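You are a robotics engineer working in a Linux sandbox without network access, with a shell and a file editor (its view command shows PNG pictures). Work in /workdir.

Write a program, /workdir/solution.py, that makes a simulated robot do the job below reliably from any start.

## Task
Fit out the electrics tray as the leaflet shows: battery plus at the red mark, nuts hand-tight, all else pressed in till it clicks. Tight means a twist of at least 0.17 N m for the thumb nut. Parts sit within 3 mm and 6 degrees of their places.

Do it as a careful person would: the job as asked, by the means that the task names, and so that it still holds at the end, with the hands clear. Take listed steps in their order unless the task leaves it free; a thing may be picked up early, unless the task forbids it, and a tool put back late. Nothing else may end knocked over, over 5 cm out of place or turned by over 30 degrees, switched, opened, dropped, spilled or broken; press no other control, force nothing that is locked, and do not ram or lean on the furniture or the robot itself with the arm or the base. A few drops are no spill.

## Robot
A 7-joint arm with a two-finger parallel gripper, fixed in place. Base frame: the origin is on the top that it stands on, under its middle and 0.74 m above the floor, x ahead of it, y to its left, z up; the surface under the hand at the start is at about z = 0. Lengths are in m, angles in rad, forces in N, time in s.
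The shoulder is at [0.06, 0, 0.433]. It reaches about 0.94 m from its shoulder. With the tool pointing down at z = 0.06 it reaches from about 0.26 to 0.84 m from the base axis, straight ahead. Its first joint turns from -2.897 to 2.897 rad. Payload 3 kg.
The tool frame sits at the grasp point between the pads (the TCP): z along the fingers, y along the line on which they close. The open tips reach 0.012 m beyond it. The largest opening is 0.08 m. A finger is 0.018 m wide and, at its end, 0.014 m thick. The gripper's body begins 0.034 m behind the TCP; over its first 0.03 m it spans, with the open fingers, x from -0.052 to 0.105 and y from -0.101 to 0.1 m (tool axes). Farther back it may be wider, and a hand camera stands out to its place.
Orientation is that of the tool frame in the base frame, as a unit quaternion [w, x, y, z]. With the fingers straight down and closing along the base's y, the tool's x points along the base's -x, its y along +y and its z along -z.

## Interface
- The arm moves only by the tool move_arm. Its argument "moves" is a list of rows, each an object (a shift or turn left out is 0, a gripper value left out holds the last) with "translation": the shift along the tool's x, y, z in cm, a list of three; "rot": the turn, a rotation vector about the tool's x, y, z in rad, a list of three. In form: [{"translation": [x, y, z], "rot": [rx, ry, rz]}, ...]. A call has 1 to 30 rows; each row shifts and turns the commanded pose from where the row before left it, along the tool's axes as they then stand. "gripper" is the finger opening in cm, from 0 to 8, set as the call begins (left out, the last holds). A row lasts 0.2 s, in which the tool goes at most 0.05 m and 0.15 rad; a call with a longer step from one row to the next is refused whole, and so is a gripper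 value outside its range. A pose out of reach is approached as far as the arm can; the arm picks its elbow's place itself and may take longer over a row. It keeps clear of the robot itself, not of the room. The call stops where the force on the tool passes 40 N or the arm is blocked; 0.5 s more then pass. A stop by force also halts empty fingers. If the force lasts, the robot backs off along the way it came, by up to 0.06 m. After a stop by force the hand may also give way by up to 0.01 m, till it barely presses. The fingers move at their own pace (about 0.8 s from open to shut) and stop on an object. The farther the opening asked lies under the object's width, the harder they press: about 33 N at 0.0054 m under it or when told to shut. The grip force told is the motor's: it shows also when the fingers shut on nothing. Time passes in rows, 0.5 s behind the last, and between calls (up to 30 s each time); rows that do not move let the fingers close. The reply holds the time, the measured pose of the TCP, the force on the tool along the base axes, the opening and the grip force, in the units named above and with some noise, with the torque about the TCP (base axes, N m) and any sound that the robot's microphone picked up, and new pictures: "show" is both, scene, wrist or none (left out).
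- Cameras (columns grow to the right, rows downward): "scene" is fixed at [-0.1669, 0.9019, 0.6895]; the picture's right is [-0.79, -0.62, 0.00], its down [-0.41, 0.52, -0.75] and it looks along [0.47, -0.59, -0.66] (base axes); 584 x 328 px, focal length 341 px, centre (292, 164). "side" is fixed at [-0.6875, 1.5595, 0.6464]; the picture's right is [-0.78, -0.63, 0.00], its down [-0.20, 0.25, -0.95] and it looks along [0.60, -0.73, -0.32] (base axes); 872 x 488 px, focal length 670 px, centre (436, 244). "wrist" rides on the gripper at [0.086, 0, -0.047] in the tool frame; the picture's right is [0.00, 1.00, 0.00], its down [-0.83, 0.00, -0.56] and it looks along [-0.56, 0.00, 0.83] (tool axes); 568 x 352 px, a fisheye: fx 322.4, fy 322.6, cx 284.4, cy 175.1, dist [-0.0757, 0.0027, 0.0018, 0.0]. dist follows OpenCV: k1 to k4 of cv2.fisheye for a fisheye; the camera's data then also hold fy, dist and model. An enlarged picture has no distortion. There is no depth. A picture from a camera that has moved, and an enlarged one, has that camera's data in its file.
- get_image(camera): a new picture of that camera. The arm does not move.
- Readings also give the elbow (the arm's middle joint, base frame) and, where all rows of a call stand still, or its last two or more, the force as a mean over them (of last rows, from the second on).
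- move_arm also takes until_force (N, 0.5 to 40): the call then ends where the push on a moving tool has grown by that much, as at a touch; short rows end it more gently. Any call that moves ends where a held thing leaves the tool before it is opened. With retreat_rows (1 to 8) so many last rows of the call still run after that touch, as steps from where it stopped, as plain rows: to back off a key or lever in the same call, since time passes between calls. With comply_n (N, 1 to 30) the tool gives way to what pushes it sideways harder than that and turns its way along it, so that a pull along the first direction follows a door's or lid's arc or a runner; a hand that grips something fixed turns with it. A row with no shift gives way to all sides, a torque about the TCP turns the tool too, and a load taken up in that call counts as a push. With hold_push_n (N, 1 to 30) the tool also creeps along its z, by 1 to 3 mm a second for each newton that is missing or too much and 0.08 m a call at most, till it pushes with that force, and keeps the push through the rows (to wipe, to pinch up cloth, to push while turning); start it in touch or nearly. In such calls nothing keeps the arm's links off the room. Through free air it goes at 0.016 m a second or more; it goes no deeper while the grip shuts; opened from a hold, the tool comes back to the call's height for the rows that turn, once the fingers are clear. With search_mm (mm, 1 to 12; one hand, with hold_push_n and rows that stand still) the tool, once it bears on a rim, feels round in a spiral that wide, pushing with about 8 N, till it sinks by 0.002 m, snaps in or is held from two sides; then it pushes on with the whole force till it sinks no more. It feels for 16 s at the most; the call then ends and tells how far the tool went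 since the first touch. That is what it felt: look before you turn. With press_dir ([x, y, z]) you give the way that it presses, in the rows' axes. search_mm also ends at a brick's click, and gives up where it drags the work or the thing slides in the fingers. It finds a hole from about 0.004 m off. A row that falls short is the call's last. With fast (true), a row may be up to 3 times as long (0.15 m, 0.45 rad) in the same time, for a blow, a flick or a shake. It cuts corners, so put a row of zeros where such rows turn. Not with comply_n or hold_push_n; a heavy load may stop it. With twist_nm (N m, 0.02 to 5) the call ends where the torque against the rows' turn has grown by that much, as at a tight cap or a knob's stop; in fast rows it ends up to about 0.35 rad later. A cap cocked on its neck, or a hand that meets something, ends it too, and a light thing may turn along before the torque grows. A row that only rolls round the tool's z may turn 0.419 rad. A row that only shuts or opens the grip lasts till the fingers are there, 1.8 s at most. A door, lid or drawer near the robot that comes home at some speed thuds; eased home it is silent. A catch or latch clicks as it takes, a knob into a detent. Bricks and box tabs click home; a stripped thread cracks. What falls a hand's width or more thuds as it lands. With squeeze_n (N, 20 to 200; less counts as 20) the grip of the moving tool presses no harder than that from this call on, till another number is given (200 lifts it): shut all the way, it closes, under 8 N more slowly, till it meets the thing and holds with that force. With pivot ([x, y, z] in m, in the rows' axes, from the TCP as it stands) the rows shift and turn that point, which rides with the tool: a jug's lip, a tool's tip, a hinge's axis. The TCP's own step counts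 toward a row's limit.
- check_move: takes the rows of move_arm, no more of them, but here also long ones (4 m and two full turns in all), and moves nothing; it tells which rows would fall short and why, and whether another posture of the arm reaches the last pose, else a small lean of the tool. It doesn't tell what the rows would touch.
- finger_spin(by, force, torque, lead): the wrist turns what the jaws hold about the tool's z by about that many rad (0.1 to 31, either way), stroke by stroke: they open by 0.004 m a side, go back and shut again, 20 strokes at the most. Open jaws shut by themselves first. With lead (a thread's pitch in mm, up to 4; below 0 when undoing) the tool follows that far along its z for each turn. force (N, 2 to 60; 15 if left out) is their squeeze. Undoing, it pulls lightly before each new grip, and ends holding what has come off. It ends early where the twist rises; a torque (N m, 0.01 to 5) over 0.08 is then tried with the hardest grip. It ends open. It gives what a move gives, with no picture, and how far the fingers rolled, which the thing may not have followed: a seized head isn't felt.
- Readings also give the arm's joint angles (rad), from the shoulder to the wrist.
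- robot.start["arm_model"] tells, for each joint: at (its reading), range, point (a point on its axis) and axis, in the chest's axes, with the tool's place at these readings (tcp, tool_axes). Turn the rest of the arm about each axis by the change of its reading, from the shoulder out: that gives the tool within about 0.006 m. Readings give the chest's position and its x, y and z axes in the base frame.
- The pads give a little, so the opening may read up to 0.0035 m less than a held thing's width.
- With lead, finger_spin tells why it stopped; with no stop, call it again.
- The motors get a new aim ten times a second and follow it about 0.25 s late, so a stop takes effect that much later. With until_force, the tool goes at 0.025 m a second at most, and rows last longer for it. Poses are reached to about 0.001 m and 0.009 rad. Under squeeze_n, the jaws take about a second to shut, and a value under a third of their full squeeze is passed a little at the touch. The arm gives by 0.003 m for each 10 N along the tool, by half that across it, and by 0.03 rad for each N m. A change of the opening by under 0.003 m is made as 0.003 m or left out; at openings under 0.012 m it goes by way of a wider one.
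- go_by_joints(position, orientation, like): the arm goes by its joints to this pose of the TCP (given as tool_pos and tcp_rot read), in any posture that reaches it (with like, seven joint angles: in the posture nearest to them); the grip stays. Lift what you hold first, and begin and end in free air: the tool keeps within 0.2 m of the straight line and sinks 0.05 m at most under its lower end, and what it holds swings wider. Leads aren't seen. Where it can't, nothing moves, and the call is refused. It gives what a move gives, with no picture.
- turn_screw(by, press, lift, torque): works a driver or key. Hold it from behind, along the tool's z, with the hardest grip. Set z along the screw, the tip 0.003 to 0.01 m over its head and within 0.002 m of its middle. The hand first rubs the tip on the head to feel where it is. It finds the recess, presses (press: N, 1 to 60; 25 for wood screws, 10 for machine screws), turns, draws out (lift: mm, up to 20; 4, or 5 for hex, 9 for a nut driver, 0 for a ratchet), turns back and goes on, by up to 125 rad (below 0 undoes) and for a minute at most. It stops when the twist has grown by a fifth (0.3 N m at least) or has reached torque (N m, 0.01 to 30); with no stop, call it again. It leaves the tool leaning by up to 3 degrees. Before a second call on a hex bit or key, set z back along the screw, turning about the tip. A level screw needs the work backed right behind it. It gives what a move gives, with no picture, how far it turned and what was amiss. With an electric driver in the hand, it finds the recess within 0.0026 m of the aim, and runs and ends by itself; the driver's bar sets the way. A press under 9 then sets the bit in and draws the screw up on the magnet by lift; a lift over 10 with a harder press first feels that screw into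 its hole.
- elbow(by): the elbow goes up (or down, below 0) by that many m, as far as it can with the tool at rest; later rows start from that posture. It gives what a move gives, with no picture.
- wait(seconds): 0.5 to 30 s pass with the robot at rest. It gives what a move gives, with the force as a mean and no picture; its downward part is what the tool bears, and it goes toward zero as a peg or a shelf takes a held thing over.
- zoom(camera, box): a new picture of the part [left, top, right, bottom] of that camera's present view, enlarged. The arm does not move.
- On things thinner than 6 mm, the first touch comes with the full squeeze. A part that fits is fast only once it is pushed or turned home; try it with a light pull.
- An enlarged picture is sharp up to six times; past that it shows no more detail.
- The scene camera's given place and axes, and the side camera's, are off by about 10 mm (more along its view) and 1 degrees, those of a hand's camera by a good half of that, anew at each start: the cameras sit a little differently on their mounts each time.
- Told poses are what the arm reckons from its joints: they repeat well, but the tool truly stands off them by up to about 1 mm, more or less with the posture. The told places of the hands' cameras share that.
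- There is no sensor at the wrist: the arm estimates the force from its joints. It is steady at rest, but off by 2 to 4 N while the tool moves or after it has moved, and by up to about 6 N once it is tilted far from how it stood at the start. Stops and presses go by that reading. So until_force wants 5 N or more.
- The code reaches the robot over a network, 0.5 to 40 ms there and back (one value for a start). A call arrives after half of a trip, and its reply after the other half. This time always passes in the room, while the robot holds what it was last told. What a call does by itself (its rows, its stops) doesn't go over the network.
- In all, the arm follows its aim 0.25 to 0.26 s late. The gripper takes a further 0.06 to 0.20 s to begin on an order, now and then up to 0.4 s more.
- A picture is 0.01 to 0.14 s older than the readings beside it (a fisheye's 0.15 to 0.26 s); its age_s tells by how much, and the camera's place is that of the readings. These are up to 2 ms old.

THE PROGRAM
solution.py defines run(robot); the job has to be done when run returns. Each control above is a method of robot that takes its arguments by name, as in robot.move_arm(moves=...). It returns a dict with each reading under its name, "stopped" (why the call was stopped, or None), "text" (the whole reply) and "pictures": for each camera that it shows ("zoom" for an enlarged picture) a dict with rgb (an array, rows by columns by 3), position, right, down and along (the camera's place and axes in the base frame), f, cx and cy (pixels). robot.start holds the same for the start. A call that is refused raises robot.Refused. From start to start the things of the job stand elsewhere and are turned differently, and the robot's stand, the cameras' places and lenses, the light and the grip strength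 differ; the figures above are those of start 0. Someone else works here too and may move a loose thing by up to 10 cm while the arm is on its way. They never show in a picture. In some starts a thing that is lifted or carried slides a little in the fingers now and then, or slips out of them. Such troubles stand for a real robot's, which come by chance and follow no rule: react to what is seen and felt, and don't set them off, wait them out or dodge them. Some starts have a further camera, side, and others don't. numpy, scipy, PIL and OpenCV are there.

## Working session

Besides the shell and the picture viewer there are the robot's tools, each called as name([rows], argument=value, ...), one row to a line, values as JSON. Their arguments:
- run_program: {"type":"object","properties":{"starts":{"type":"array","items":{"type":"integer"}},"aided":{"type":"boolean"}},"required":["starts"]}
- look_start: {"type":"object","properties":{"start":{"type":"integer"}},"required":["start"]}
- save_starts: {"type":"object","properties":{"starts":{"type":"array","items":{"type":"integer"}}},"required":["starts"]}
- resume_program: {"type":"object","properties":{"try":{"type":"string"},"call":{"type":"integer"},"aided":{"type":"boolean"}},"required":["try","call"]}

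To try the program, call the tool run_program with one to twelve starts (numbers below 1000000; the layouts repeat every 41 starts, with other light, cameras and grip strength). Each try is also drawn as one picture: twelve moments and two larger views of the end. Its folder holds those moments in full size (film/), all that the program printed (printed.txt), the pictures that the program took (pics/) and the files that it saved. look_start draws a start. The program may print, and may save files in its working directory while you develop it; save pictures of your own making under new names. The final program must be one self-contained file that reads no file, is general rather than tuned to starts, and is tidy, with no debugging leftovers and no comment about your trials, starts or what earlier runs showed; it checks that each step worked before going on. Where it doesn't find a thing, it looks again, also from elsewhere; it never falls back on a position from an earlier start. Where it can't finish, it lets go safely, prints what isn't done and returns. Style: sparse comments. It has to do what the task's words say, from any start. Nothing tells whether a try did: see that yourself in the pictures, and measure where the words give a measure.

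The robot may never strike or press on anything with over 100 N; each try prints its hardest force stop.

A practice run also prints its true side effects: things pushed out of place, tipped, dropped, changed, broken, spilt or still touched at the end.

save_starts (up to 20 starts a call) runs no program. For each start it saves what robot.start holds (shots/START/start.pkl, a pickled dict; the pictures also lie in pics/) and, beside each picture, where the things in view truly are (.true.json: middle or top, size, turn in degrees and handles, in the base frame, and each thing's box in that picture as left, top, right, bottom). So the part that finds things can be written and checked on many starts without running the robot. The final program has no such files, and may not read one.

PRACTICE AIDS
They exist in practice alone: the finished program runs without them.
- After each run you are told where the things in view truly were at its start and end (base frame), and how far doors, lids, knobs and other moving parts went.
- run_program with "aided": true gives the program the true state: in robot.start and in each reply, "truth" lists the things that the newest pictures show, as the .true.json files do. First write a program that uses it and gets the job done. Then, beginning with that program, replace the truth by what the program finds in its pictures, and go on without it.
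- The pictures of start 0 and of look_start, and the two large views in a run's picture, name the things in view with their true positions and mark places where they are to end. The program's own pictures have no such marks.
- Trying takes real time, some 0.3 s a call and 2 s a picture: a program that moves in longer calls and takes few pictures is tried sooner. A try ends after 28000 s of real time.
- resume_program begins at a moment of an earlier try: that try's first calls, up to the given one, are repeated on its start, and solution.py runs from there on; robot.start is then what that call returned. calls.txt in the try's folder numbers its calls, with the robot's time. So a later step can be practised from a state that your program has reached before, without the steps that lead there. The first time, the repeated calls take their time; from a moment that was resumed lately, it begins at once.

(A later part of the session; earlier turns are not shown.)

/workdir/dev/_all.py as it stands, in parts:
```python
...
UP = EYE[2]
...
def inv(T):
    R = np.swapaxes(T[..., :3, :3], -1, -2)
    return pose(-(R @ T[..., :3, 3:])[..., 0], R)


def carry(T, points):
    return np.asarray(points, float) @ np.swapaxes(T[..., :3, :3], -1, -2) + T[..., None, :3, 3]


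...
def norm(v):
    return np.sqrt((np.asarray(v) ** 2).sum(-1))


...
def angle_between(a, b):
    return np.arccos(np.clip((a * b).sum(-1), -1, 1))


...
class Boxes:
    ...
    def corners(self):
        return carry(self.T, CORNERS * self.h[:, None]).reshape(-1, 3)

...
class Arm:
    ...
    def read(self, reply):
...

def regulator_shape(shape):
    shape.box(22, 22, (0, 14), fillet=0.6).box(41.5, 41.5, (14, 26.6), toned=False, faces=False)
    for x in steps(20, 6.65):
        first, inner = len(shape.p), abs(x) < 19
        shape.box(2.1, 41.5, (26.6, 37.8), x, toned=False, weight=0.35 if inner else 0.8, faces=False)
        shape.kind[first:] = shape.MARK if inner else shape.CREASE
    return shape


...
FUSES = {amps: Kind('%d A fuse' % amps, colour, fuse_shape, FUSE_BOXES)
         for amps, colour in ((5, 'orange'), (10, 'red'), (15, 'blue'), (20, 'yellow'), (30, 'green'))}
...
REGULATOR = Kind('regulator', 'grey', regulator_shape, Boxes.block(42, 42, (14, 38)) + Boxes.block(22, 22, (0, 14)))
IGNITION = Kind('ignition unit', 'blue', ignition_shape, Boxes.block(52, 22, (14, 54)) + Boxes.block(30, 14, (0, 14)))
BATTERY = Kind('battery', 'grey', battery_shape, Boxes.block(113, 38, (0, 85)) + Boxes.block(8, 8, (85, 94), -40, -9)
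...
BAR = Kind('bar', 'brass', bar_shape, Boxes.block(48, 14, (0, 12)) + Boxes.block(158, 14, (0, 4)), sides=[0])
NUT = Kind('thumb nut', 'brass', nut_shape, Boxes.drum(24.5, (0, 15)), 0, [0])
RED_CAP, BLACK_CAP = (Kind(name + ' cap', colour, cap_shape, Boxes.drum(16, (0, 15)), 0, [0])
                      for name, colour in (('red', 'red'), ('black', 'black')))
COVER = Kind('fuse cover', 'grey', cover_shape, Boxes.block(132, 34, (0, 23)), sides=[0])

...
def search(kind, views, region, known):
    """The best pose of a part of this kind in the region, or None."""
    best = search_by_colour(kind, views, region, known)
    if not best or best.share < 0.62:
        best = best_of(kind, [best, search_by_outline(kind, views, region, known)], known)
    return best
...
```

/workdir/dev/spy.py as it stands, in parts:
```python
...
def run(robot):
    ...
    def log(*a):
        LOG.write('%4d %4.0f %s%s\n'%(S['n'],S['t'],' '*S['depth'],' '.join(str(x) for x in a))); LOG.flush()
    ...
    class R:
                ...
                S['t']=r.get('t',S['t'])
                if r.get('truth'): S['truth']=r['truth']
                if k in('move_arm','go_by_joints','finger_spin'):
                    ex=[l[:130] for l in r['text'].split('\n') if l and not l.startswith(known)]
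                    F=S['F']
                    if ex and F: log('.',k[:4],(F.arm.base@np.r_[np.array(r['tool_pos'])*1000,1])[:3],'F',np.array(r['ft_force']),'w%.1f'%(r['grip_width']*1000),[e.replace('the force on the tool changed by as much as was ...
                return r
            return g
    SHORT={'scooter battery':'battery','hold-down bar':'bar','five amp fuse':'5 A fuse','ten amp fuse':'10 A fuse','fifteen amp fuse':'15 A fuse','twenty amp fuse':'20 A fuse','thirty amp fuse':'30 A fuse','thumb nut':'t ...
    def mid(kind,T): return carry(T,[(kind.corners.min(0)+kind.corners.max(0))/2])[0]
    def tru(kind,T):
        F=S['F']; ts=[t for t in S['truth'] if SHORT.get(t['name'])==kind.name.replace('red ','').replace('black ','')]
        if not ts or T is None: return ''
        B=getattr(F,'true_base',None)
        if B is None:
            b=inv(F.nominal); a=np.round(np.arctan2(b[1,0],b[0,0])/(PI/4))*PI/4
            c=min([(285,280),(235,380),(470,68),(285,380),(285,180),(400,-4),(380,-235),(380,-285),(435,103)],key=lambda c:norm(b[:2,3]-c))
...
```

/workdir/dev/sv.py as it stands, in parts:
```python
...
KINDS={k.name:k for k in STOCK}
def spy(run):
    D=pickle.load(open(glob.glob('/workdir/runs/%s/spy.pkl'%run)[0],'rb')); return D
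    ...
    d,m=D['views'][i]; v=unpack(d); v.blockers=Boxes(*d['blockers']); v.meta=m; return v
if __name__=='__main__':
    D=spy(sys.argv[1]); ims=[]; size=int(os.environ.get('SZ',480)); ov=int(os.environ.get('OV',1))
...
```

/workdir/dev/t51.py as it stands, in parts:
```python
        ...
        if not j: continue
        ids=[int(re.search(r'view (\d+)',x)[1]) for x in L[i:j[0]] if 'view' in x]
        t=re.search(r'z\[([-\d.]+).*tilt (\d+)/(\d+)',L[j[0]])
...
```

```bash
cd /workdir; cat > dev/hands.py <<'EOF'
import sys,re,glob,numpy as np
num=lambda s: np.array([float(x) for x in s.split()])
N=0
for run in sys.argv[1:]:
  for f in sorted(glob.glob('/workdir/runs/%s_start*/log.txt'%run)):
    first=False;out=[];n=0
    for l in open(f):
        m=re.search(r'pick Plan\(\S+ (.*?) P=.*?w(\d+) (SKEW)?',l)
        if m: first=True; kind=m[1]; skew=m[3]
        m=re.search(r'^\s*(\d+).*in_hand (\S+) shift \[(.*?)\] turn \[(.*?)\] w(\S+) (?:ERR\[(.*?)\] tilt (\d+)/(\d+))?',l)
        if m and first:
            first=False; n+=1
            s,t=num(m[3]),num(m[4]); e=num(m[6]) if m[6] else np.zeros(3)
            if not skew and (np.linalg.norm(s)>2.5 or np.linalg.norm(t)>5 or (m[6] and (np.linalg.norm(e)>3 or abs(int(m[7])-int(m[8]))>5))):
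                out.append('  %s %s w%s sh%s s%s t%s E%s %s/%s'%(m[1],kind[:8],m[5],m[2],s.round(0).astype(int),t.round(0).astype(int),e.round(0).astype(int),m[7],m[8]))
    print(f.split('/')[-2],n); print('\n'.join(out).replace('[ ','[').replace('  ',' '))
EOF
python3 dev/hands.py 044 040 | grep -v '^$' | cut -c1-100
```

```text
044_start104 15
 158 30 A fus w17.7 sh0.73 s[0 0 0] t[0 2 0] E[4 -1 1] 2/2
 249 30 A fus w17.7 sh0.72 s[0 0 1] t[ 0 -23  0] E[-5 -1 -4] 23/90
 314 30 A fus w17.7 sh0.84 s[-4 0 0] t[0 1 0] E[-1 -1 0] 0/1
 439 10 A fus w17.7 sh0.81 s[0 1 -1] t[0 0 0] E[3 -1 1] 89/90
 850 5 A fuse w17.7 sh0.70 s[0 0 -1] t[0 -1 0] E[0 -1 3] 12/11
044_start118 32
 972 thumb nu w24.0 sh0.73 s[-6 0 2] t[0 2 0] E[-1 3 -2] 2/0
044_start43 33
 948 10 A fus w17.7 sh0.84 s[-1 0 3] t[0 -1 0] E[-3 -1 -2] 0/2
 1479 ignition w22.8 sh0.92 s[-2 -1 1] t[0 0 0] E[-2 -2 2] 0/1
 1715 20 A fus w18.0 sh0.67 s[-3 1 0] t[0 -2 0] E[0 -1 -1] 9/9
 1950 thumb nu w23.8 sh0.84 s[-3 0 1] t[0 -3 0] E[-5 -1 -2] 3/0
 1972 relay w29.6 sh0.83 s[-5 1 1] t[0 1 0] E[1 -1 -1] 1/0
044_start49 18
 361 20 A fus w17.6 sh0.75 s[0 1 2] t[ 0 -12  0] E[2 2 0] 0/10
 388 20 A fus w17.6 sh0.70 s[0 -1 1] t[0 0 0] E[4 2 0] 0/2
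 446 10 A fus w18.0 sh0.61 s[0 0 1] t[0 0 0] E[0 1 -1] 0/6
 476 regulato w41.8 sh0.68 s[-8 0 -1] t[0 -2 0] E[0 -2 2] 1/0
 614 10 A fus w18.0 sh0.71 s[-2 -1 1] t[ 0 -10  0] E[3 2 0] 9/7
 839 5 A fuse w17.6 sh0.87 s[-1 1 0] t[ 0 -12  0] E[3 2 0] 12/12
044_start57 21
 190 5 A fuse w3.8 sh0.65 s[0 -1 3] t[0 11 0] E[0 0 -1] 11/0
 570 30 A fus w3.8 sh0.70 s[0 -1 0] t[0 0 0] E[0 0 0] 0/90
 1253 thumb nu w24.0 sh0.54 s[0 -1 0] t[0 2 0] E[-3 1 2] 1/0
 1312 5 A fuse w17.9 sh0.92 s[0 0 0] t[0 0 0] E[0 0 0] 90/96
 1481 5 A fuse w17.9 sh0.67 s[0 -1 1] t[0 -1 0] E[1163 -178 776] 9/90
 1527 5 A fuse w17.9 sh0.70 s[0 0 1] t[0 0 0] E[719 -214 794] 0/90
 1658 5 A fuse w17.9 sh0.68 s[0 -1 0] t[0 0 0] E[720 -217 793] 0/90
044_start67 42
 137 30 A fus w4.0 sh0.72 s[1 1 1] t[0 22 0] E[-1 4 -1] 21/2
 339 20 A fus w17.8 sh0.70 s[0 0 4] t[0 1 0] E[-2 1 -2] 89/88
 497 15 A fus w18.2 sh0.65 s[-1 0 -1] t[0 0 0] E[-1 0 -1] 0/8
 742 relay w29.0 sh0.45 s[0 -1 0] t[0 -2 0] E[0 -2 14] 2/3
 848 regulato w41.9 sh0.62 s[-1 0 0] t[ 1 -10  0] E[-5 0 14] 10/5
 1023 ignition w53.5 sh0.72 s[0 -1 0] t[1 2 0] E[-3 2 2] 89/89
 1146 bar w47.5 sh0.93 s[0 -1 1] t[1 3 0] E[0 2 -2] 2/0
 1211 thumb nu w23.8 sh0.74 s[-4 -1 0] t[0 1 0] E[1 0 0] 89/90
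 1236 thumb nu w23.4 sh0.87 s[0 -1 0] t[0 0 0] E[0 -1 -1] 0/180
 1257 thumb nu w23.8 sh0.75 s[0 0 1] t[0 4 0] E[-1 0 0] 3/179
 1739 thumb nu w24.1 sh0.53 s[-4 0 -1] t[ 0 -11  0] E[-1 2 -8] 11/144
 1789 thumb nu w24.1 sh0.81 s[0 0 0] t[0 -1 0] E[3 5 -4] 1/178
 1841 thumb nu w23.8 sh0.76 s[-3 -1 0] t[0 10 0] E[0 2 -2] 9/174
 1875 thumb nu w24.1 sh0.76 s[0 0 -1] t[0 2 0] E[3 5 -5] 1/175
 1924 thumb nu w25.1 sh0.64 s[0 0 -1] t[ 0 -12  0] E[6 7 -7] 11/167
 1988 thumb nu w23.8 sh0.63 s[-2 1 0] t[0 3 0] E[-3 -1 -1] 87/91
 2022 thumb nu w23.8 sh0.73 s[0 0 0] t[0 0 0] E[-1 0 -1] 179/0
 2160 thumb nu w24.1 sh0.52 s[0 0 1] t[0 -1 0] E[-4 -2 -8] 0/6
044_start79 16
 163 30 A fus w3.8 sh0.40 s[6 1 0] t[0 22 0] E[2 8 1] 22/3
044_start80 26
 226 5 A fuse w17.5 sh0.75 s[0 0 0] t[0 12 0] E[2 -1 0] 0/12
 291 5 A fuse w0.0 sh0.35 s[0 0 0] t[0 0 0] E[2 -4 22] 11/0
 1648 10 A fus w17.7 sh0.83 s[0 0 1] t[0 0 0] E[2 0 1] 0/8
 1913 10 A fus w17.8 sh0.78 s[-1 -1 -1] t[ 1 -11  0] E[2 0 1] 10/4
044_start81 38
 72 30 A fus w17.5 sh0.78 s[0 0 0] t[0 0 0] E[1 4 1] 89/90
 172 30 A fus w4.0 sh0.68 s[0 0 0] t[0 24 0] E[1 5 0] 23/1
 386 20 A fus w17.8 sh0.50 s[-3 1 0] t[ 0 -22  0] E[-4 1 -1] 67/90
 422 20 A fus w17.5 sh0.58 s[3 -1 0] t[0 1 0] E[0 0 -1] 12/11
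 628 10 A fus w17.5 sh0.60 s[0 0 1] t[ 0 -11  0] E[-1 2 0] 5/6
 737 fuse cov w33.3 sh0.89 s[3 2 0] t[0 0 1] E[0 0 0] None/None
 1007 ignition w51.5 sh0.68 s[-3 0 2] t[ 0 -10  0] E[1 3 1] 9/1
 1362 red cap w14.9 sh0.75 s[1 0 0] t[0 10 0] E[0 -2 1] 10/0
044_start86 41
 782 thumb nu w23.8 sh0.82 s[-3 0 0] t[ 0 -10  0] E[-1 1 1] 10/0
040_start41 33
 379 15 A fus w3.6 sh0.87 s[2 0 3] t[0 0 0] E[0 3 0] 0/1
 777 relay w29.4 sh0.73 s[-4 0 1] t[0 0 0] E[1 -1 0] 0/0
 852 regulato w41.7 sh0.59 s[-3 0 0] t[0 2 0] E[1 -6 -5] 1/1
 891 regulato w41.7 sh0.76 s[7 0 0] t[0 0 0] E[1 0 1] 0/0
 1066 thumb nu w24.1 sh0.81 s[-3 0 0] t[ 0 -10  0] E[-3 -1 0] 10/0
 1098 thumb nu w24.4 sh0.83 s[-4 1 -1] t[ 0 -10  0] E[-1 0 3] 10/0
 1154 thumb nu w24.1 sh0.83 s[-3 0 0] t[ 0 -10  0] E[0 -2 0] 9/0
040_start45 17
 392 15 A fus w17.6 sh0.87 s[0 0 0] t[0 15 0] E[3 1 1] 3/12
040_start46 31
 79 30 A fus w18.0 sh0.73 s[-3 0 0] t[0 0 0] E[0 0 0] 89/87
 130 30 A fus w18.0 sh0.81 s[-1 -1 2] t[0 1 0] E[-3 -1 -2] 0/1
 203 20 A fus w18.0 sh0.72 s[0 0 -1] t[0 -1 0] E[-3 0 -1] 10/11
 577 relay w29.2 sh0.88 s[-2 0 3] t[0 2 0] E[0 0 0] 87/89
 654 relay w29.2 sh0.85 s[-1 -1 3] t[0 1 0] E[0 0 0] 1/0
 1109 red cap w15.2 sh0.80 s[-1 0 4] t[0 11 0] E[-1 0 0] 10/0
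 1157 black ca w14.8 sh0.83 s[-4 -1 0] t[0 0 0] E[0 1 -1] 0/0
040_start47 34
 439 15 A fus w17.7 sh0.77 s[-3 1 1] t[ 0 -11  0] E[-4 0 -1] 5/6
040_start50 31
 206 20 A fus w17.7 sh0.66 s[3 0 1] t[0 0 0] E[1 0 0] 89/88
 228 20 A fus w17.7 sh0.76 s[-1 2 0] t[ 0 -11  0] E[-1 0 0] 0/12
 613 5 A fuse w17.7 sh0.91 s[-1 0 4] t[0 -2 0] E[-1 2 -2] 92/93
 688 5 A fuse w17.7 sh0.79 s[-1 1 0] t[0 -9 0] E[0 0 -1] 2/9
040_start52 45
 83 30 A fus w17.8 sh0.80 s[3 0 1] t[-1 12 0] E[2 0 1] 0/11
 604 15 A fus w17.8 sh0.70 s[-2 -1 2] t[ 0 -13  0] E[4 1 0] 1/12
 639 15 A fus w17.8 sh0.76 s[0 0 1] t[ 0 -10  0] E[-2 0 0] 1/11
 1060 relay w29.1 sh0.48 s[0 0 0] t[-1 0 0] E[0 0 10] 0/6
 1129 relay w29.3 sh0.71 s[0 0 0] t[0 1 0] E[4 -9 0] 89/88
 1151 relay w29.5 sh0.74 s[0 -1 -1] t[0 -2 0] E[-1  0 -11] 2/180
040_start53 39
 661 10 A fus w17.8 sh0.85 s[1 0 1] t[0 2 0] E[-1 0 -1] 1/9
 1093 regulato w41.8 sh0.69 s[0 0 0] t[0 1 0] E[-2 0 -2] 1/0
040_start63 23
 144 20 A fus w18.0 sh0.76 s[0 0 0] t[0 1 0] E[0 -3 -1] 90/94
 355 15 A fus w18.0 sh0.79 s[0 0 3] t[0 -1 0] E[2 -1 -2] 0/3
 446 10 A fus w18.0 sh0.66 s[0 0 -1] t[0 1 0] E[0 -3 0] 0/6
 545 5 A fuse w18.0 sh0.67 s[0 0 0] t[0 -1 0] E[0 -3 0] 1/3
 648 fuse cov w33.6 sh0.78 s[-2 -1 -1] t[-1 0 0] E[0 0 0] None/None
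040_start73 30
 115 30 A fus w17.6 sh0.84 s[-3 0 2] t[ 0 -10  0] E[2 0 0] 1/10
 604 relay w28.6 sh0.54 s[0 -1 8] t[0 -6 0] E[0 0 5] 5/4
 884 thumb nu w24.1 sh0.78 s[0 0 1] t[0 0 0] E[-2 -2 -3] 0/0
040_start77 40
 161 30 A fus w17.5 sh0.80 s[-1 0 2] t[0 0 0] E[-3 0 -2] 0/0
 436 10 A fus w17.5 sh0.85 s[-1 1 3] t[0 -1 0] E[0 0 -1] 0/1
 703 5 A fuse w17.5 sh0.50 s[1 0 1] t[ 0 -10  0] E[-1 1 -1] 3/6
 731 5 A fuse w17.9 sh0.81 s[0 1 0] t[0 0 0] E[0 0 0] 0/6
 827 relay w29.3 sh0.82 s[1 -1 4] t[0 3 0] E[0 1 -2] 2/1
 864 relay w29.3 sh0.79 s[-3 1 0] t[-1 1 0] E[0 -2 -1] 1/1
 1120 bar w10.9 sh0.72 s[-1 0 -1] t[0 -3 0] E[-1 0 12] 90/90
 1216 bar w13.3 sh0.65 s[0 -1 6] t[0 -4 -1] E[-1 0 13] 90/90
```

```bash
cd /workdir/dev; export OMP_NUM_THREADS=1 OPENBLAS_NUM_THREADS=1; cat > slides.py <<'EOF'
# true displacement of held parts in the tool frame against the belief before the look
from sv import *
np.set_printoptions(precision=1,suppress=True,linewidth=200)
SHORT={'scooter battery':'battery','hold-down bar':'bar','five amp fuse':'5 A fuse','ten amp fuse':'10 A fuse','fifteen amp fuse':'15 A fuse','twenty amp fuse':'20 A fuse','thirty amp fuse':'30 A fuse','thumb nut':'thumb nut','terminal cap':'cap','square relay':'relay','ignition unit':'ignition unit','finned regulator':'regulator','round flasher':'flasher','fuse cover':'fuse cover'}
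import re
def cases(run):
    D=spy(run); L=open('/workdir/runs/%s/log.txt'%run).read().split('\n'); firsts={}; P=None
    for l in L:
        m=re.search(r'pick Plan\(\S+ (.*?) P=.*?,t(-?\d+) .*?w(\d+) (SKEW)?',l)
        if m: P=(int(m[2]),bool(m[4])); cnt=0
        m=re.search(r' view (\d+)',l)
        if m: vid=int(m[1])
        if 'in_hand' in l and P: firsts[vid]=P+(cnt,); cnt+=1
    for i,(d,m) in enumerate(D['views']):
        if i in firsts and 'G2' in m:
            name,G=m['held']; kind=KINDS[name]
            ts=[t for t in m['truth'] if SHORT.get(t['name'])==name.replace('red ','').replace('black ','')]
            if not ts: continue
            c=[carry(inv(d['told']),[np.array(t['centre'])*1000])[0] for t in ts]; k=int(np.argmin(norm(np.array(c))))
            mid=(kind.corners.min(0)+kind.corners.max(0))/2
            if norm(c[k])>80: continue
            yield dict(run=run,i=i,kind=kind,G=G,G2=m['G2'],true=c[k],mid=mid,tilt=ts[k]['tilt'],pick=firsts[i],m=m,d=d,D=D,t=ts[k])
if __name__=='__main__':
  for run in sorted(os.path.basename(p) for a in sys.argv[1:] for p in glob.glob('/workdir/runs/%s_start*'%a)):
    out=[];small=[]
    for c in cases(run):
        if c['pick'][1] or c['pick'][2] or c['kind'] not in FUSES.values(): continue
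        e=c['true']-carry(inv(c['G']),[c['mid']])[0]; R=c['m']['tool'][:3,:3]
        tl=np.degrees(angle_between((R@inv(c['G'])[:3,:3])[:,2],UP))
        if norm(e[::2])>2: out.append('%d t%d>%d %s %d/%d'%(c['i'],c['pick'][0],np.degrees(np.arcsin(R[2,0])),e[::2],tl,c['tilt']))
        else: small.append(e)
    print(run,len(small),np.mean(small,0),np.std(small,0),' | '.join(out))
EOF
python3 slides.py 040 044
```

```text
040_start41 14 [0.4 0.1 0.2] [0.8 0.6 0.4] 49 t55>-35 [4.8 1.6] 0/1
040_start45 15 [-0.  -0.1 -0.3] [0.8 0.6 0.5] 
040_start46 11 [-0.4 -0.2 -0.6] [0.9 0.4 0.4] 15 t-20>12 [-4.5 -0.4] 89/87 | 31 t50>-29 [-2.4 -0.4] 11/11
040_start47 18 [-0.4  0.  -0.6] [0.7 0.6 0.7] 15 t45>-33 [-0.9 -1.9] 11/12
040_start50 15 [-0.8 -0.3 -0.7] [1.  0.7 0.5] 30 t5>5 [1.3 1.7] 89/88 | 69 t-5>-4 [-1.9  0.8] 89/89 | 78 t0>0 [1.3 1.8] 90/93
040_start52 15 [-0.5 -0.2 -0.3] [1.  0.4 0.8] 22 t35>-43 [-0.7 -1.9] 11/11 | 26 t-25>0 [-2.7  1.2] 0/0 | 31 t-20>58 [-2.2  0.6] 11/12 | 45 t45>-33 [-0.9 -1.8] 11/12
040_start53 12 [-0.3  0.1 -0.4] [0.7 0.5 0.6] 13 t-5>-5 [-2.1 -0. ] 89/89 | 26 t25>0 [-0.2  2.8] 0/1 | 73 t45>-39 [-2.2  1.6] 5/2
040_start63 12 [-0.5 -0.2 -0.2] [0.5 0.4 0.7] 13 t45>-33 [-1.8 -1.9] 11/11 | 48 t-10>0 [2.6 1.7] 0/3 | 68 t50>-28 [-0.5 -2. ] 11/11
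040_start73 12 [-0.5  0.1  0. ] [0.7 0.4 0.6] 18 t45>-33 [-2.   0.8] 11/10 | 29 t-10>19 [-1.1 -2.4] 90/93 | 61 t0>0 [-1.8 -1. ] 89/90
040_start77 14 [-0.7 -0.1  0. ] [0.9 0.4 0.6] 21 t45>-33 [-1.8 -1.5] 11/12 | 32 t45>-33 [-1.6 -1.2] 11/12 | 53 t0>0 [-3.2 -0.4] 90/90 | 66 t45>-33 [-2.2 -0.7] 11/11 | 80 t0>0 [-2.5 -0.9] 89/86
044_start104 10 [-0.5  0.  -0.1] [1.  0.3 0.6] 23 t25>-1 [-2.7  1. ] 0/2 | 33 t0>0 [ 4.2 -3.5] 0/90 | 63 t-5>-5 [-2.   0.5] 89/90 | 122 t-30>48 [-2.4  1.9] 11/11
044_start118 17 [ 0.1  0.1 -0.2] [1.  0.5 0.5] 
044_start43 16 [-0.5 -0.2  0.4] [0.9 0.5 0.8] 25 t-15>4 [-2.2  0.2] 5/5 | 29 t-20>0 [-2.7  1.3] 5/4 | 33 t-15>5 [-2.7  0.1] 5/5 | 37 t-20>0 [-3.3  0.9] 5/5 | 49 t-15>5 [-2.6  0.8] 5/5 | 53 t-20>0 [-2.5  0.4] 5/4 | 57 t-15>5 [-1.8  1.2] 5/6 | 77 t-15>4 [-3.2 -0.8] 5/5 | 199 t-25>0 [-2.4  0.5] 0/2
044_start49 12 [ 0.1  0.  -0.2] [0.8 0.3 0.9] 47 t0>0 [ 1.8 -1.6] 90/90 | 59 t-25>0 [-1.7  1.4] 0/2 | 80 t50>-28 [-1.3 -1.7] 11/11 | 86 t-15>2 [-4.4  1.2] 0/7
044_start57 11 [-0.6 -0.1 -0.1] [0.6 0.6 0.6] 46 t14>0 [ 0.7 -2. ] 0/1 | 64 t-20>58 [-2.4  1.1] 11/12 | 68 t0>-25 [-1.1 -1.8] 0/2 | 83 t10>0 [-1.7 -1.4] 0/1
044_start67 10 [-0.1  0.1 -0.3] [1.  0.2 0.9] 46 t0>0 [0.8 2.1] 89/88 | 58 t0>0 [-2.1 -0.6] 89/90 | 64 t10>0 [-0.9 -2.2] 0/8
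044_start79 14 [-0.4 -0.2  0.4] [0.9 0.6 0.7] 51 t-10>-35 [-2.4  0.3] 0/2 | 72 t-20>58 [-1.5  2.1] 11/11
044_start80 19 [-0.1  0.1 -0.1] [0.8 0.4 0.6] 38 t30>-49 [16.9 13.8] 11/0 | 47 t0>0 [2.8 0.2] 0/1 | 256 t-10>0 [-2.2 -0.2] 0/4
044_start81 16 [ 0.2  0.2 -0.3] [1.1 0.5 0.6] 13 t-20>-20 [-2.4  2.2] 90/90 | 27 t8>0 [-2.4  0.1] 0/1 | 67 t-10>-10 [ 1.9 -1.2] 0/2
044_start86 13 [-0.2 -0.  -0.1] [0.9 0.4 0.7] 45 t-25>0 [-2.4  0.3] 0/2
```

```bash
cd /workdir; wc -l src/*; cat dev/build.sh; cat src/10_geometry* src/20_arm*
```

```text
   178 src/10_geometry.py
   221 src/20_arm.py
   376 src/30_seeing.py
   147 src/40_bench.py
   133 src/45_parts.py
   185 src/47_search.py
   303 src/50_station.py
   138 src/60_planning.py
   359 src/62_planner.py
   195 src/70_lookout.py
   507 src/80_fitter.py
    11 src/90_run.py
  2753 total
#!/bin/bash
# build.sh [extra files]: src/*.py + extras -> solution.py
cd /workdir; cat src/[0-9]*.py "$@" > solution.py; python3 -c "import ast;ast.parse(open('solution.py').read())"
"""Fits out the electrics tray.

Lengths are in mm. Places are in the board's frame: its origin is on the table
under the middle of the tray, X runs to the right and Y towards the leaflet.
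A part's origin is the middle of its foot, with z up as it is fitted.
"""
import itertools

import cv2
import numpy as np
from scipy.sparse.csgraph import dijkstra
from scipy.spatial.transform import Rotation

PI = np.pi
EYE = np.eye(3)
UP = EYE[2]
DOWN = np.diag([-1.0, 1.0, -1.0])
CORNERS = np.array(list(itertools.product((-1.0, 1.0), repeat=3)))


class Trouble(Exception):
    pass


# ---------------------------------------------------------------- geometry

def rot(axis, angle):
    angle = np.asarray(angle, float)
    R = np.zeros(angle.shape + (3, 3))
    i, j = (axis + 1) % 3, (axis + 2) % 3
    R[..., axis, axis] = 1
    R[..., i, i] = R[..., j, j] = np.cos(angle)
    R[..., j, i] = np.sin(angle)
    R[..., i, j] = -np.sin(angle)
    return R


def spin(vector):
    return Rotation.from_rotvec(vector).as_matrix()


def spin_of(R):
    return Rotation.from_matrix(R).as_rotvec()


def pose(p=(0, 0, 0), R=EYE):
    p, R = np.asarray(p, float), np.asarray(R, float)
    T = np.zeros(np.broadcast_shapes(p.shape[:-1], R.shape[:-2]) + (4, 4))
    T[..., :3, :3], T[..., :3, 3], T[..., 3, 3] = R, p, 1
    return T


def inv(T):
    R = np.swapaxes(T[..., :3, :3], -1, -2)
    return pose(-(R @ T[..., :3, 3:])[..., 0], R)


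def carry(T, points):
    return np.asarray(points, float) @ np.swapaxes(T[..., :3, :3], -1, -2) + T[..., None, :3, 3]


def shifted(T, by):
    return pose(T[..., :3, 3] + by, T[..., :3, :3])


def moved(T, x, centre=np.zeros(3)):
    """T shifted by x[:3] and turned by x[3:] about one of its own points."""
    R = spin(x[3:6]) @ T[:3, :3]
    return pose(T[:3, 3] + x[:3] + (T[:3, :3] - R) @ centre, R)


def norm(v):
    return np.sqrt((np.asarray(v) ** 2).sum(-1))


def unit(v):
    return v / np.maximum(norm(v), 1e-9)[..., None]


def angle_between(a, b):
    return np.arccos(np.clip((a * b).sum(-1), -1, 1))


def around(n):
    return np.arange(n) * 2 * PI / n


class Boxes:
    """Oriented boxes: poses T and half sizes h."""

    def __init__(self, T=(), h=()):
        self.T = np.reshape(T, (-1, 4, 4))
        self.h = np.reshape(h, (-1, 3))

    @staticmethod
    def span(x, y, z):
        lo, hi = np.transpose([x, y, z])
        return Boxes(pose((lo + hi) / 2), abs(hi - lo) / 2)

    @staticmethod
    def block(w, d, z, x=0, y=0):
        return Boxes.span((x - w / 2, x + w / 2), (y - d / 2, y + d / 2), z)

    @staticmethod
    def drum(d, z, x=0, y=0):
        T = pose((x, y, np.mean(z)), rot(2, around(8)[:4]))
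        return Boxes(T, [(d / 2, d / 4.83, (z[1] - z[0]) / 2)] * 4)

    def __add__(self, other):
        return Boxes(np.r_[self.T, other.T], np.r_[self.h, other.h])

    def at(self, T):
        return Boxes(T @ self.T, self.h)

    def corners(self):
        return carry(self.T, CORNERS * self.h[:, None]).reshape(-1, 3)

    def local(self, points):
        R, c = self.T[:, :3, :3], self.T[:, :3, 3]
        flat = np.reshape(points, (-1, 3)) @ R.transpose(1, 0, 2).reshape(3, -1)
        return flat.reshape(np.shape(points)[:-1] + c.shape) - np.einsum('nij,ni->nj', R, c)

    def distance(self, points):
        return norm(np.maximum(abs(self.local(points)) - self.h, 0))

    def near(self, point, reach):
        keep = self.distance(point) < reach
        return Boxes(self.T[keep], self.h[keep])

    def hide(self, points, eye, shrink=0.25):
        """Whether the sight line from each point to the eye passes through a box."""
        a = self.local(points)
        d = self.local(eye) - a
        d = np.where(abs(d) < 1e-9, 1e-9, d)
        h = np.maximum(self.h - shrink, 0.05)
        lo, hi = (-h - a) / d, (h - a) / d
        enter, leave = np.minimum(lo, hi).max(-1), np.maximum(lo, hi).min(-1)
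        return ((enter < leave) & (leave > 0) & (enter < 1)).any(-1)


def separation(Ta, ha, Tb, hb):
    """The widest gap between pairs of boxes over their separating axes."""
    At = Ta[:, :3, :3].transpose(0, 2, 1)
    R = At @ Tb[:, :3, :3]
    t = (At @ (Tb[:, :3, 3:] - Ta[:, :3, 3:]))[..., 0]
    A = abs(R)
    gap = np.maximum((abs(t) - ha - (A * hb[:, None]).sum(2)).max(1),
                     (abs((R * t[..., None]).sum(1)) - hb - (A * ha[..., None]).sum(1)).max(1))
    for i, j in itertools.product(range(3), repeat=2):
        a, b, c, d = (i + 1) % 3, (i + 2) % 3, (j + 1) % 3, (j + 2) % 3
        length = np.sqrt(np.maximum(1 - R[:, i, j] ** 2, 1e-12))
        g = (abs(t[:, b] * R[:, a, j] - t[:, a] * R[:, b, j])
             - ha[:, a] * A[:, b, j] - ha[:, b] * A[:, a, j] - hb[:, c] * A[:, i, d] - hb[:, d] * A[:, i, c])
        gap = np.where(length > 0.03, np.maximum(gap, g / length), gap)
    return gap


def clearance(movers, poses, obstacles, cap=12.0):
    """Gap of each moving box to the obstacles at each pose, up to cap."""
    poses = np.reshape(poses, (-1, 4, 4))
    gaps = np.full((len(poses), len(movers.h)), float(cap))
    if not gaps.size or not len(obstacles.h):
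        return gaps
    for first in range(0, len(poses), 500):
        T = poses[first:first + 500, None] @ movers.T
        for m, h in enumerate(movers.h):
            centres = T[:, m, :3, 3]
            middle = centres.mean(0)
            close = obstacles.near(middle, norm(centres - middle).max() + norm(h) + cap)
            if not len(close.h):
                continue
            k, n = np.nonzero(close.distance(centres) < norm(h) + cap)
            if len(k):
                gap = separation(T[k, m], np.tile(h, (len(k), 1)), close.T[n], close.h[n])
                np.minimum.at(gaps[:, m], first + k, gap)
    return gaps


# ---------------------------------------------------------------- the arm

TIP = 12.0
HAND = (Boxes.span((-21, 21), (-102, 102), (-70, -35))
        + Boxes.span((-31, 31), (-102, 102), (-118, -70))
        + Boxes.span((-46, 46), (-46, 46), (-165, -112))
        + Boxes.span((-54.5, -20), (-22, 22), (-87, -48.7))
        + Boxes(pose((92.5, 0, -69), rot(1, -0.598)), (13.5, 16, 12.8))
        + Boxes(pose((55, 0, -90), rot(1, -0.45)), (36, 14, 11)))


def fingers(shut, opening):
    """The room that the fingers take up between two openings; the tips come first."""
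    a, b = shut / 2, opening / 2
    boxes = Boxes()
    for x, inner, outer, z in ((9, 0, 14, (-9, TIP)), (10, 2, 21, (-20, -9)), (10.5, 4, 27, (-36, -20))):
        for side in (-1, 1):
            boxes += Boxes.span((-x, x), (side * (a + inner), side * (b + outer)), z)
    return boxes


def tool(yaw, tilt=0.0):
    """Fingers down; a positive tilt lifts the camera."""
    return rot(2, yaw) @ rot(1, tilt) @ DOWN


class Joints:
    UPPER = np.array([82.5, 0, 316])
    FORE = np.array([-82.5, 0, 384])
    WRIST = np.array([-88.0, 0, 207])

    def __init__(self, start):
        self.lo, self.hi = np.transpose(start['arm_model']['range'])
        self.shoulder = np.array(start['chest position']) * 1000 + (60, 0, 0)

    def chain(self, q):
        q = np.moveaxis(np.asarray(q, float), -1, 0)
        R3 = rot(2, q[0]) @ rot(1, q[1]) @ rot(2, q[2])
        R4 = R3 @ rot(1, q[3])
        R6 = R4 @ rot(2, q[4]) @ rot(1, q[5])
        elbow = self.shoulder + R3 @ self.UPPER
        wrist = elbow + R4 @ self.FORE
        return elbow, wrist, R4, R6, pose(wrist + R6 @ self.WRIST, R6 @ rot(2, q[6]))

    def forward(self, q):
        return self.chain(q)[-1]

    def balls(self, q):
        """Spheres round the forearm and the wrist."""
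        elbow, wrist, R4, R6, _ = self.chain(q)
        centres = [elbow] + [wrist - R4[..., 2] * d for d in (300, 220, 150, 80)]
        centres += [wrist + R6 @ v for v in ((0, -45, 0), (0, 45, 0), (-88, 0, 0), (-88, 0, -35))]
        return np.stack(centres, -2), np.array([85, 70, 68, 78, 88, 60, 60, 55, 50])

    def postures(self, T):
        """All joint settings that reach T, sampled along the last joint."""
        q7 = np.linspace(self.lo[6], self.hi[6], 360)
        R6 = T[:3, :3] @ rot(2, -q7)
        v = T[:3, 3] - R6 @ self.WRIST - self.shoulder
        a, b = norm(self.UPPER), norm(self.FORE)
        with np.errstate(invalid='ignore'):
            q4 = np.arccos(((v * v).sum(1) - a * a - b * b) / (2 * a * b))
            q4 += np.arccos(self.UPPER @ self.FORE / a / b)
            w = rot(1, -q4) @ self.UPPER + self.FORE
            v6 = np.einsum('nji,nj->ni', R6, v)
            q5 = np.arcsin(-v6[:, 1] / w[:, 0])
        q5 = np.stack([q5, np.sign(q5) * PI - q5])
        q6 = (np.arctan2(w[:, 0] * np.cos(q5), w[:, 2]) - np.arctan2(v6[:, 0], v6[:, 2]) + 2) % (2 * PI) - 2
        R3 = R6 @ rot(1, -q6) @ rot(2, -q5) @ rot(1, -q4)
        k = np.array([1, -1])[:, None, None]
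        q = np.stack(np.broadcast_arrays(
            np.arctan2(k * R3[..., 1, 2], k * R3[..., 0, 2]), k * np.arccos(np.clip(R3[..., 2, 2], -1, 1)),
            np.arctan2(k * R3[..., 2, 1], -k * R3[..., 2, 0]), q4, q5, q6, q7), -1).reshape(-1, 7)
        return q[self.slack(q) > 0.04]

    def slack(self, q):
        return np.minimum(q - self.lo, self.hi - q).min(-1)

    def strain(self, q):
        tight = np.maximum(0.25 - np.minimum(q - self.lo, self.hi - q), 0)
        return (0.3 * q[..., 2] ** 2 + (np.sin(q[..., 1]) * np.sin(q[..., 2])) ** 2 + 0.06 * q[..., 4] ** 2
                + 20 * (tight ** 2).sum(-1) + 4 * np.maximum(0.8 - q[..., 3], 0))

    def follow(self, q, T):
        """The posture that the arm slides into from q on a short straight way to T."""
        q = np.array(q, float)
        for _ in range(25):
            F = self.forward(q + np.r_[np.zeros((1, 7)), 1e-4 * np.eye(7)])
            F = np.r_[F, T[None]]
            d = np.c_[(F[1:, :3, 3] - F[0, :3, 3]) / 300, spin_of(F[1:, :3, :3] @ F[0, :3, :3].T)]
            J, error = d[:7].T / 1e-4, d[7]
            if norm(error) < 3e-4:
                return q
            step = J.T @ np.linalg.solve(J @ J.T + 1e-4 * np.eye(6), error)
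            q += step * min(1, 0.2 / abs(step).max())
        return None


class Arm:
    """The robot's controls, with poses in the board's frame."""

    def __init__(self, robot):
        self.robot = robot
        self.joints = Joints(robot.start)
        self.base = np.eye(4)
        self.sounds = []
        self.read(robot.start)
        self.aim = self.told

    @property
    def clicked(self):
        return any('snap' in sound or 'click' in sound for sound in self.sounds)

    def read(self, reply):
        w, x, y, z = reply['tcp_rot']
        self.told = pose(np.array(reply['tool_pos']) * 1000, Rotation.from_quat([x, y, z, w]).as_matrix())
        self.q = np.array(reply['joint angles'])
        self.width = reply['grip_width'] * 1000
        self.torque = reply['wrist_torque'][2]
        self.text = reply['text']
        self.stopped = bool(reply['stopped']) or 'commanded pose' in self.text
        if self.stopped:
            self.aim = self.told
        self.sounds += [line[6:] for line in self.text.split('\n') if line.startswith('heard:')]

    @property
    def T(self):
        return self.base @ self.told

    @property
    def goal(self):
        return self.base @ self.aim

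    def rows(self, T, step, turn=0.14):
        move = inv(self.goal) @ T
        twist = spin_of(move[:3, :3])
        n = int(max(1, np.ceil(norm(move[:3, 3]) / step), np.ceil(norm(twist) / turn)))
        return [{'translation': (spin(-twist * i / n) @ move[:3, 3] / n / 10).tolist(),
                 'rot': (twist / n).tolist()} for i in range(n)]

    def line(self, T, step=40.0, **options):
        """Moves straight to T and tells whether it got there without a stop."""
        rows = self.rows(T, step)
        for first in range(0, len(rows), 30):
            self.read(self.robot.move_arm(moves=rows[first:first + 30], **options))
            if self.stopped or 'fell short' in self.text:
                self.aim = self.told
                return False
        self.aim = inv(self.base) @ T
        if 'hold_push_n' in options or norm(self.aim[:3, 3] - self.told[:3, 3]) > 14:
            self.aim = self.told
            return False
        return True

    def nudge(self, by, step=40.0, **options):
        return self.line(shifted(self.goal, by), step, **options)

    def feel(self, T, force=6.0, step=1.5):
        """Moves to T till something is in the way; returns how far it is left short."""
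        for _ in range(4):
            before = self.T[:3, 3]
            if self.line(T, step, until_force=force):
                return 0.0
            short = norm(T[:3, 3] - self.T[:3, 3])
            if short < 2.5 or norm(self.T[:3, 3] - before) < 1.2 or not self.stopped:
                break
        return short

    def approach(self, T, way, gap):
        """Comes to gap short of T in stages that take out the arm's own error; returns the pose to aim for."""
        bias = np.zeros(6)
        for far in gap + np.array([6, 3.5, 1.5, 0]):
            if self.feel(moved(shifted(T, way * far), bias), 7, 4) > 1.5:
                return None
            miss = T[:3, 3] - self.T[:3, 3]
            miss = np.r_[miss - way * (miss @ way), spin_of(T[:3, :3] @ self.T[:3, :3].T)]
            if norm(miss[:3]) < 0.35 and norm(miss[3:]) < 0.006:
                break
            bias += 0.8 * miss
        return moved(T, bias)

    def grip(self, opening):
        self.read(self.robot.move_arm(moves=[{}], gripper=float(np.clip(opening, 0, 80)) / 10))

    def twirl(self, angle):
        """Screws down what is between the fingers; returns how far they rolled and whether it turned hard."""
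        reply = self.robot.finger_spin(by=angle, force=60, torque=0.25, lead=1)
        self.read(reply)
        self.aim = self.told
        return reply['fingers rolled'], 'the twist at the wrist rose' in self.text or 'too hard' in self.text

    def twist(self):
        """The torque that the shut fingers meet as they roll on a little further."""
        opening, torques = self.width, []
        self.line(self.goal @ pose(R=rot(2, -0.4)))
        self.grip(0)
        for _ in range(10):
            self.line(self.goal @ pose(R=rot(2, 0.04)))
            torques.append(self.torque)
        self.grip(opening)
        return np.median(torques[1:])

    def rest(self, seconds=0.5):
        self.read(self.robot.wait(seconds=seconds))

    def swing(self, q, T=None):
        """Goes by the joints; tells whether the robot took that way."""
        target = self.joints.forward(q) if T is None else inv(self.base) @ T
        x, y, z, w = Rotation.from_matrix(target[:3, :3]).as_quat().tolist()
        try:
            self.read(self.robot.go_by_joints(position=(target[:3, 3] / 1000).tolist(), orientation=[w, x, y, z],
                                              like=np.asarray(q).tolist()))
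        except self.robot.Refused:
            return False
        self.aim = target
        if self.stopped or norm(target[:3, 3] - self.told[:3, 3]) > 6:
            self.aim = self.told
            raise Trouble('the arm was stopped on its way')
        return True
```

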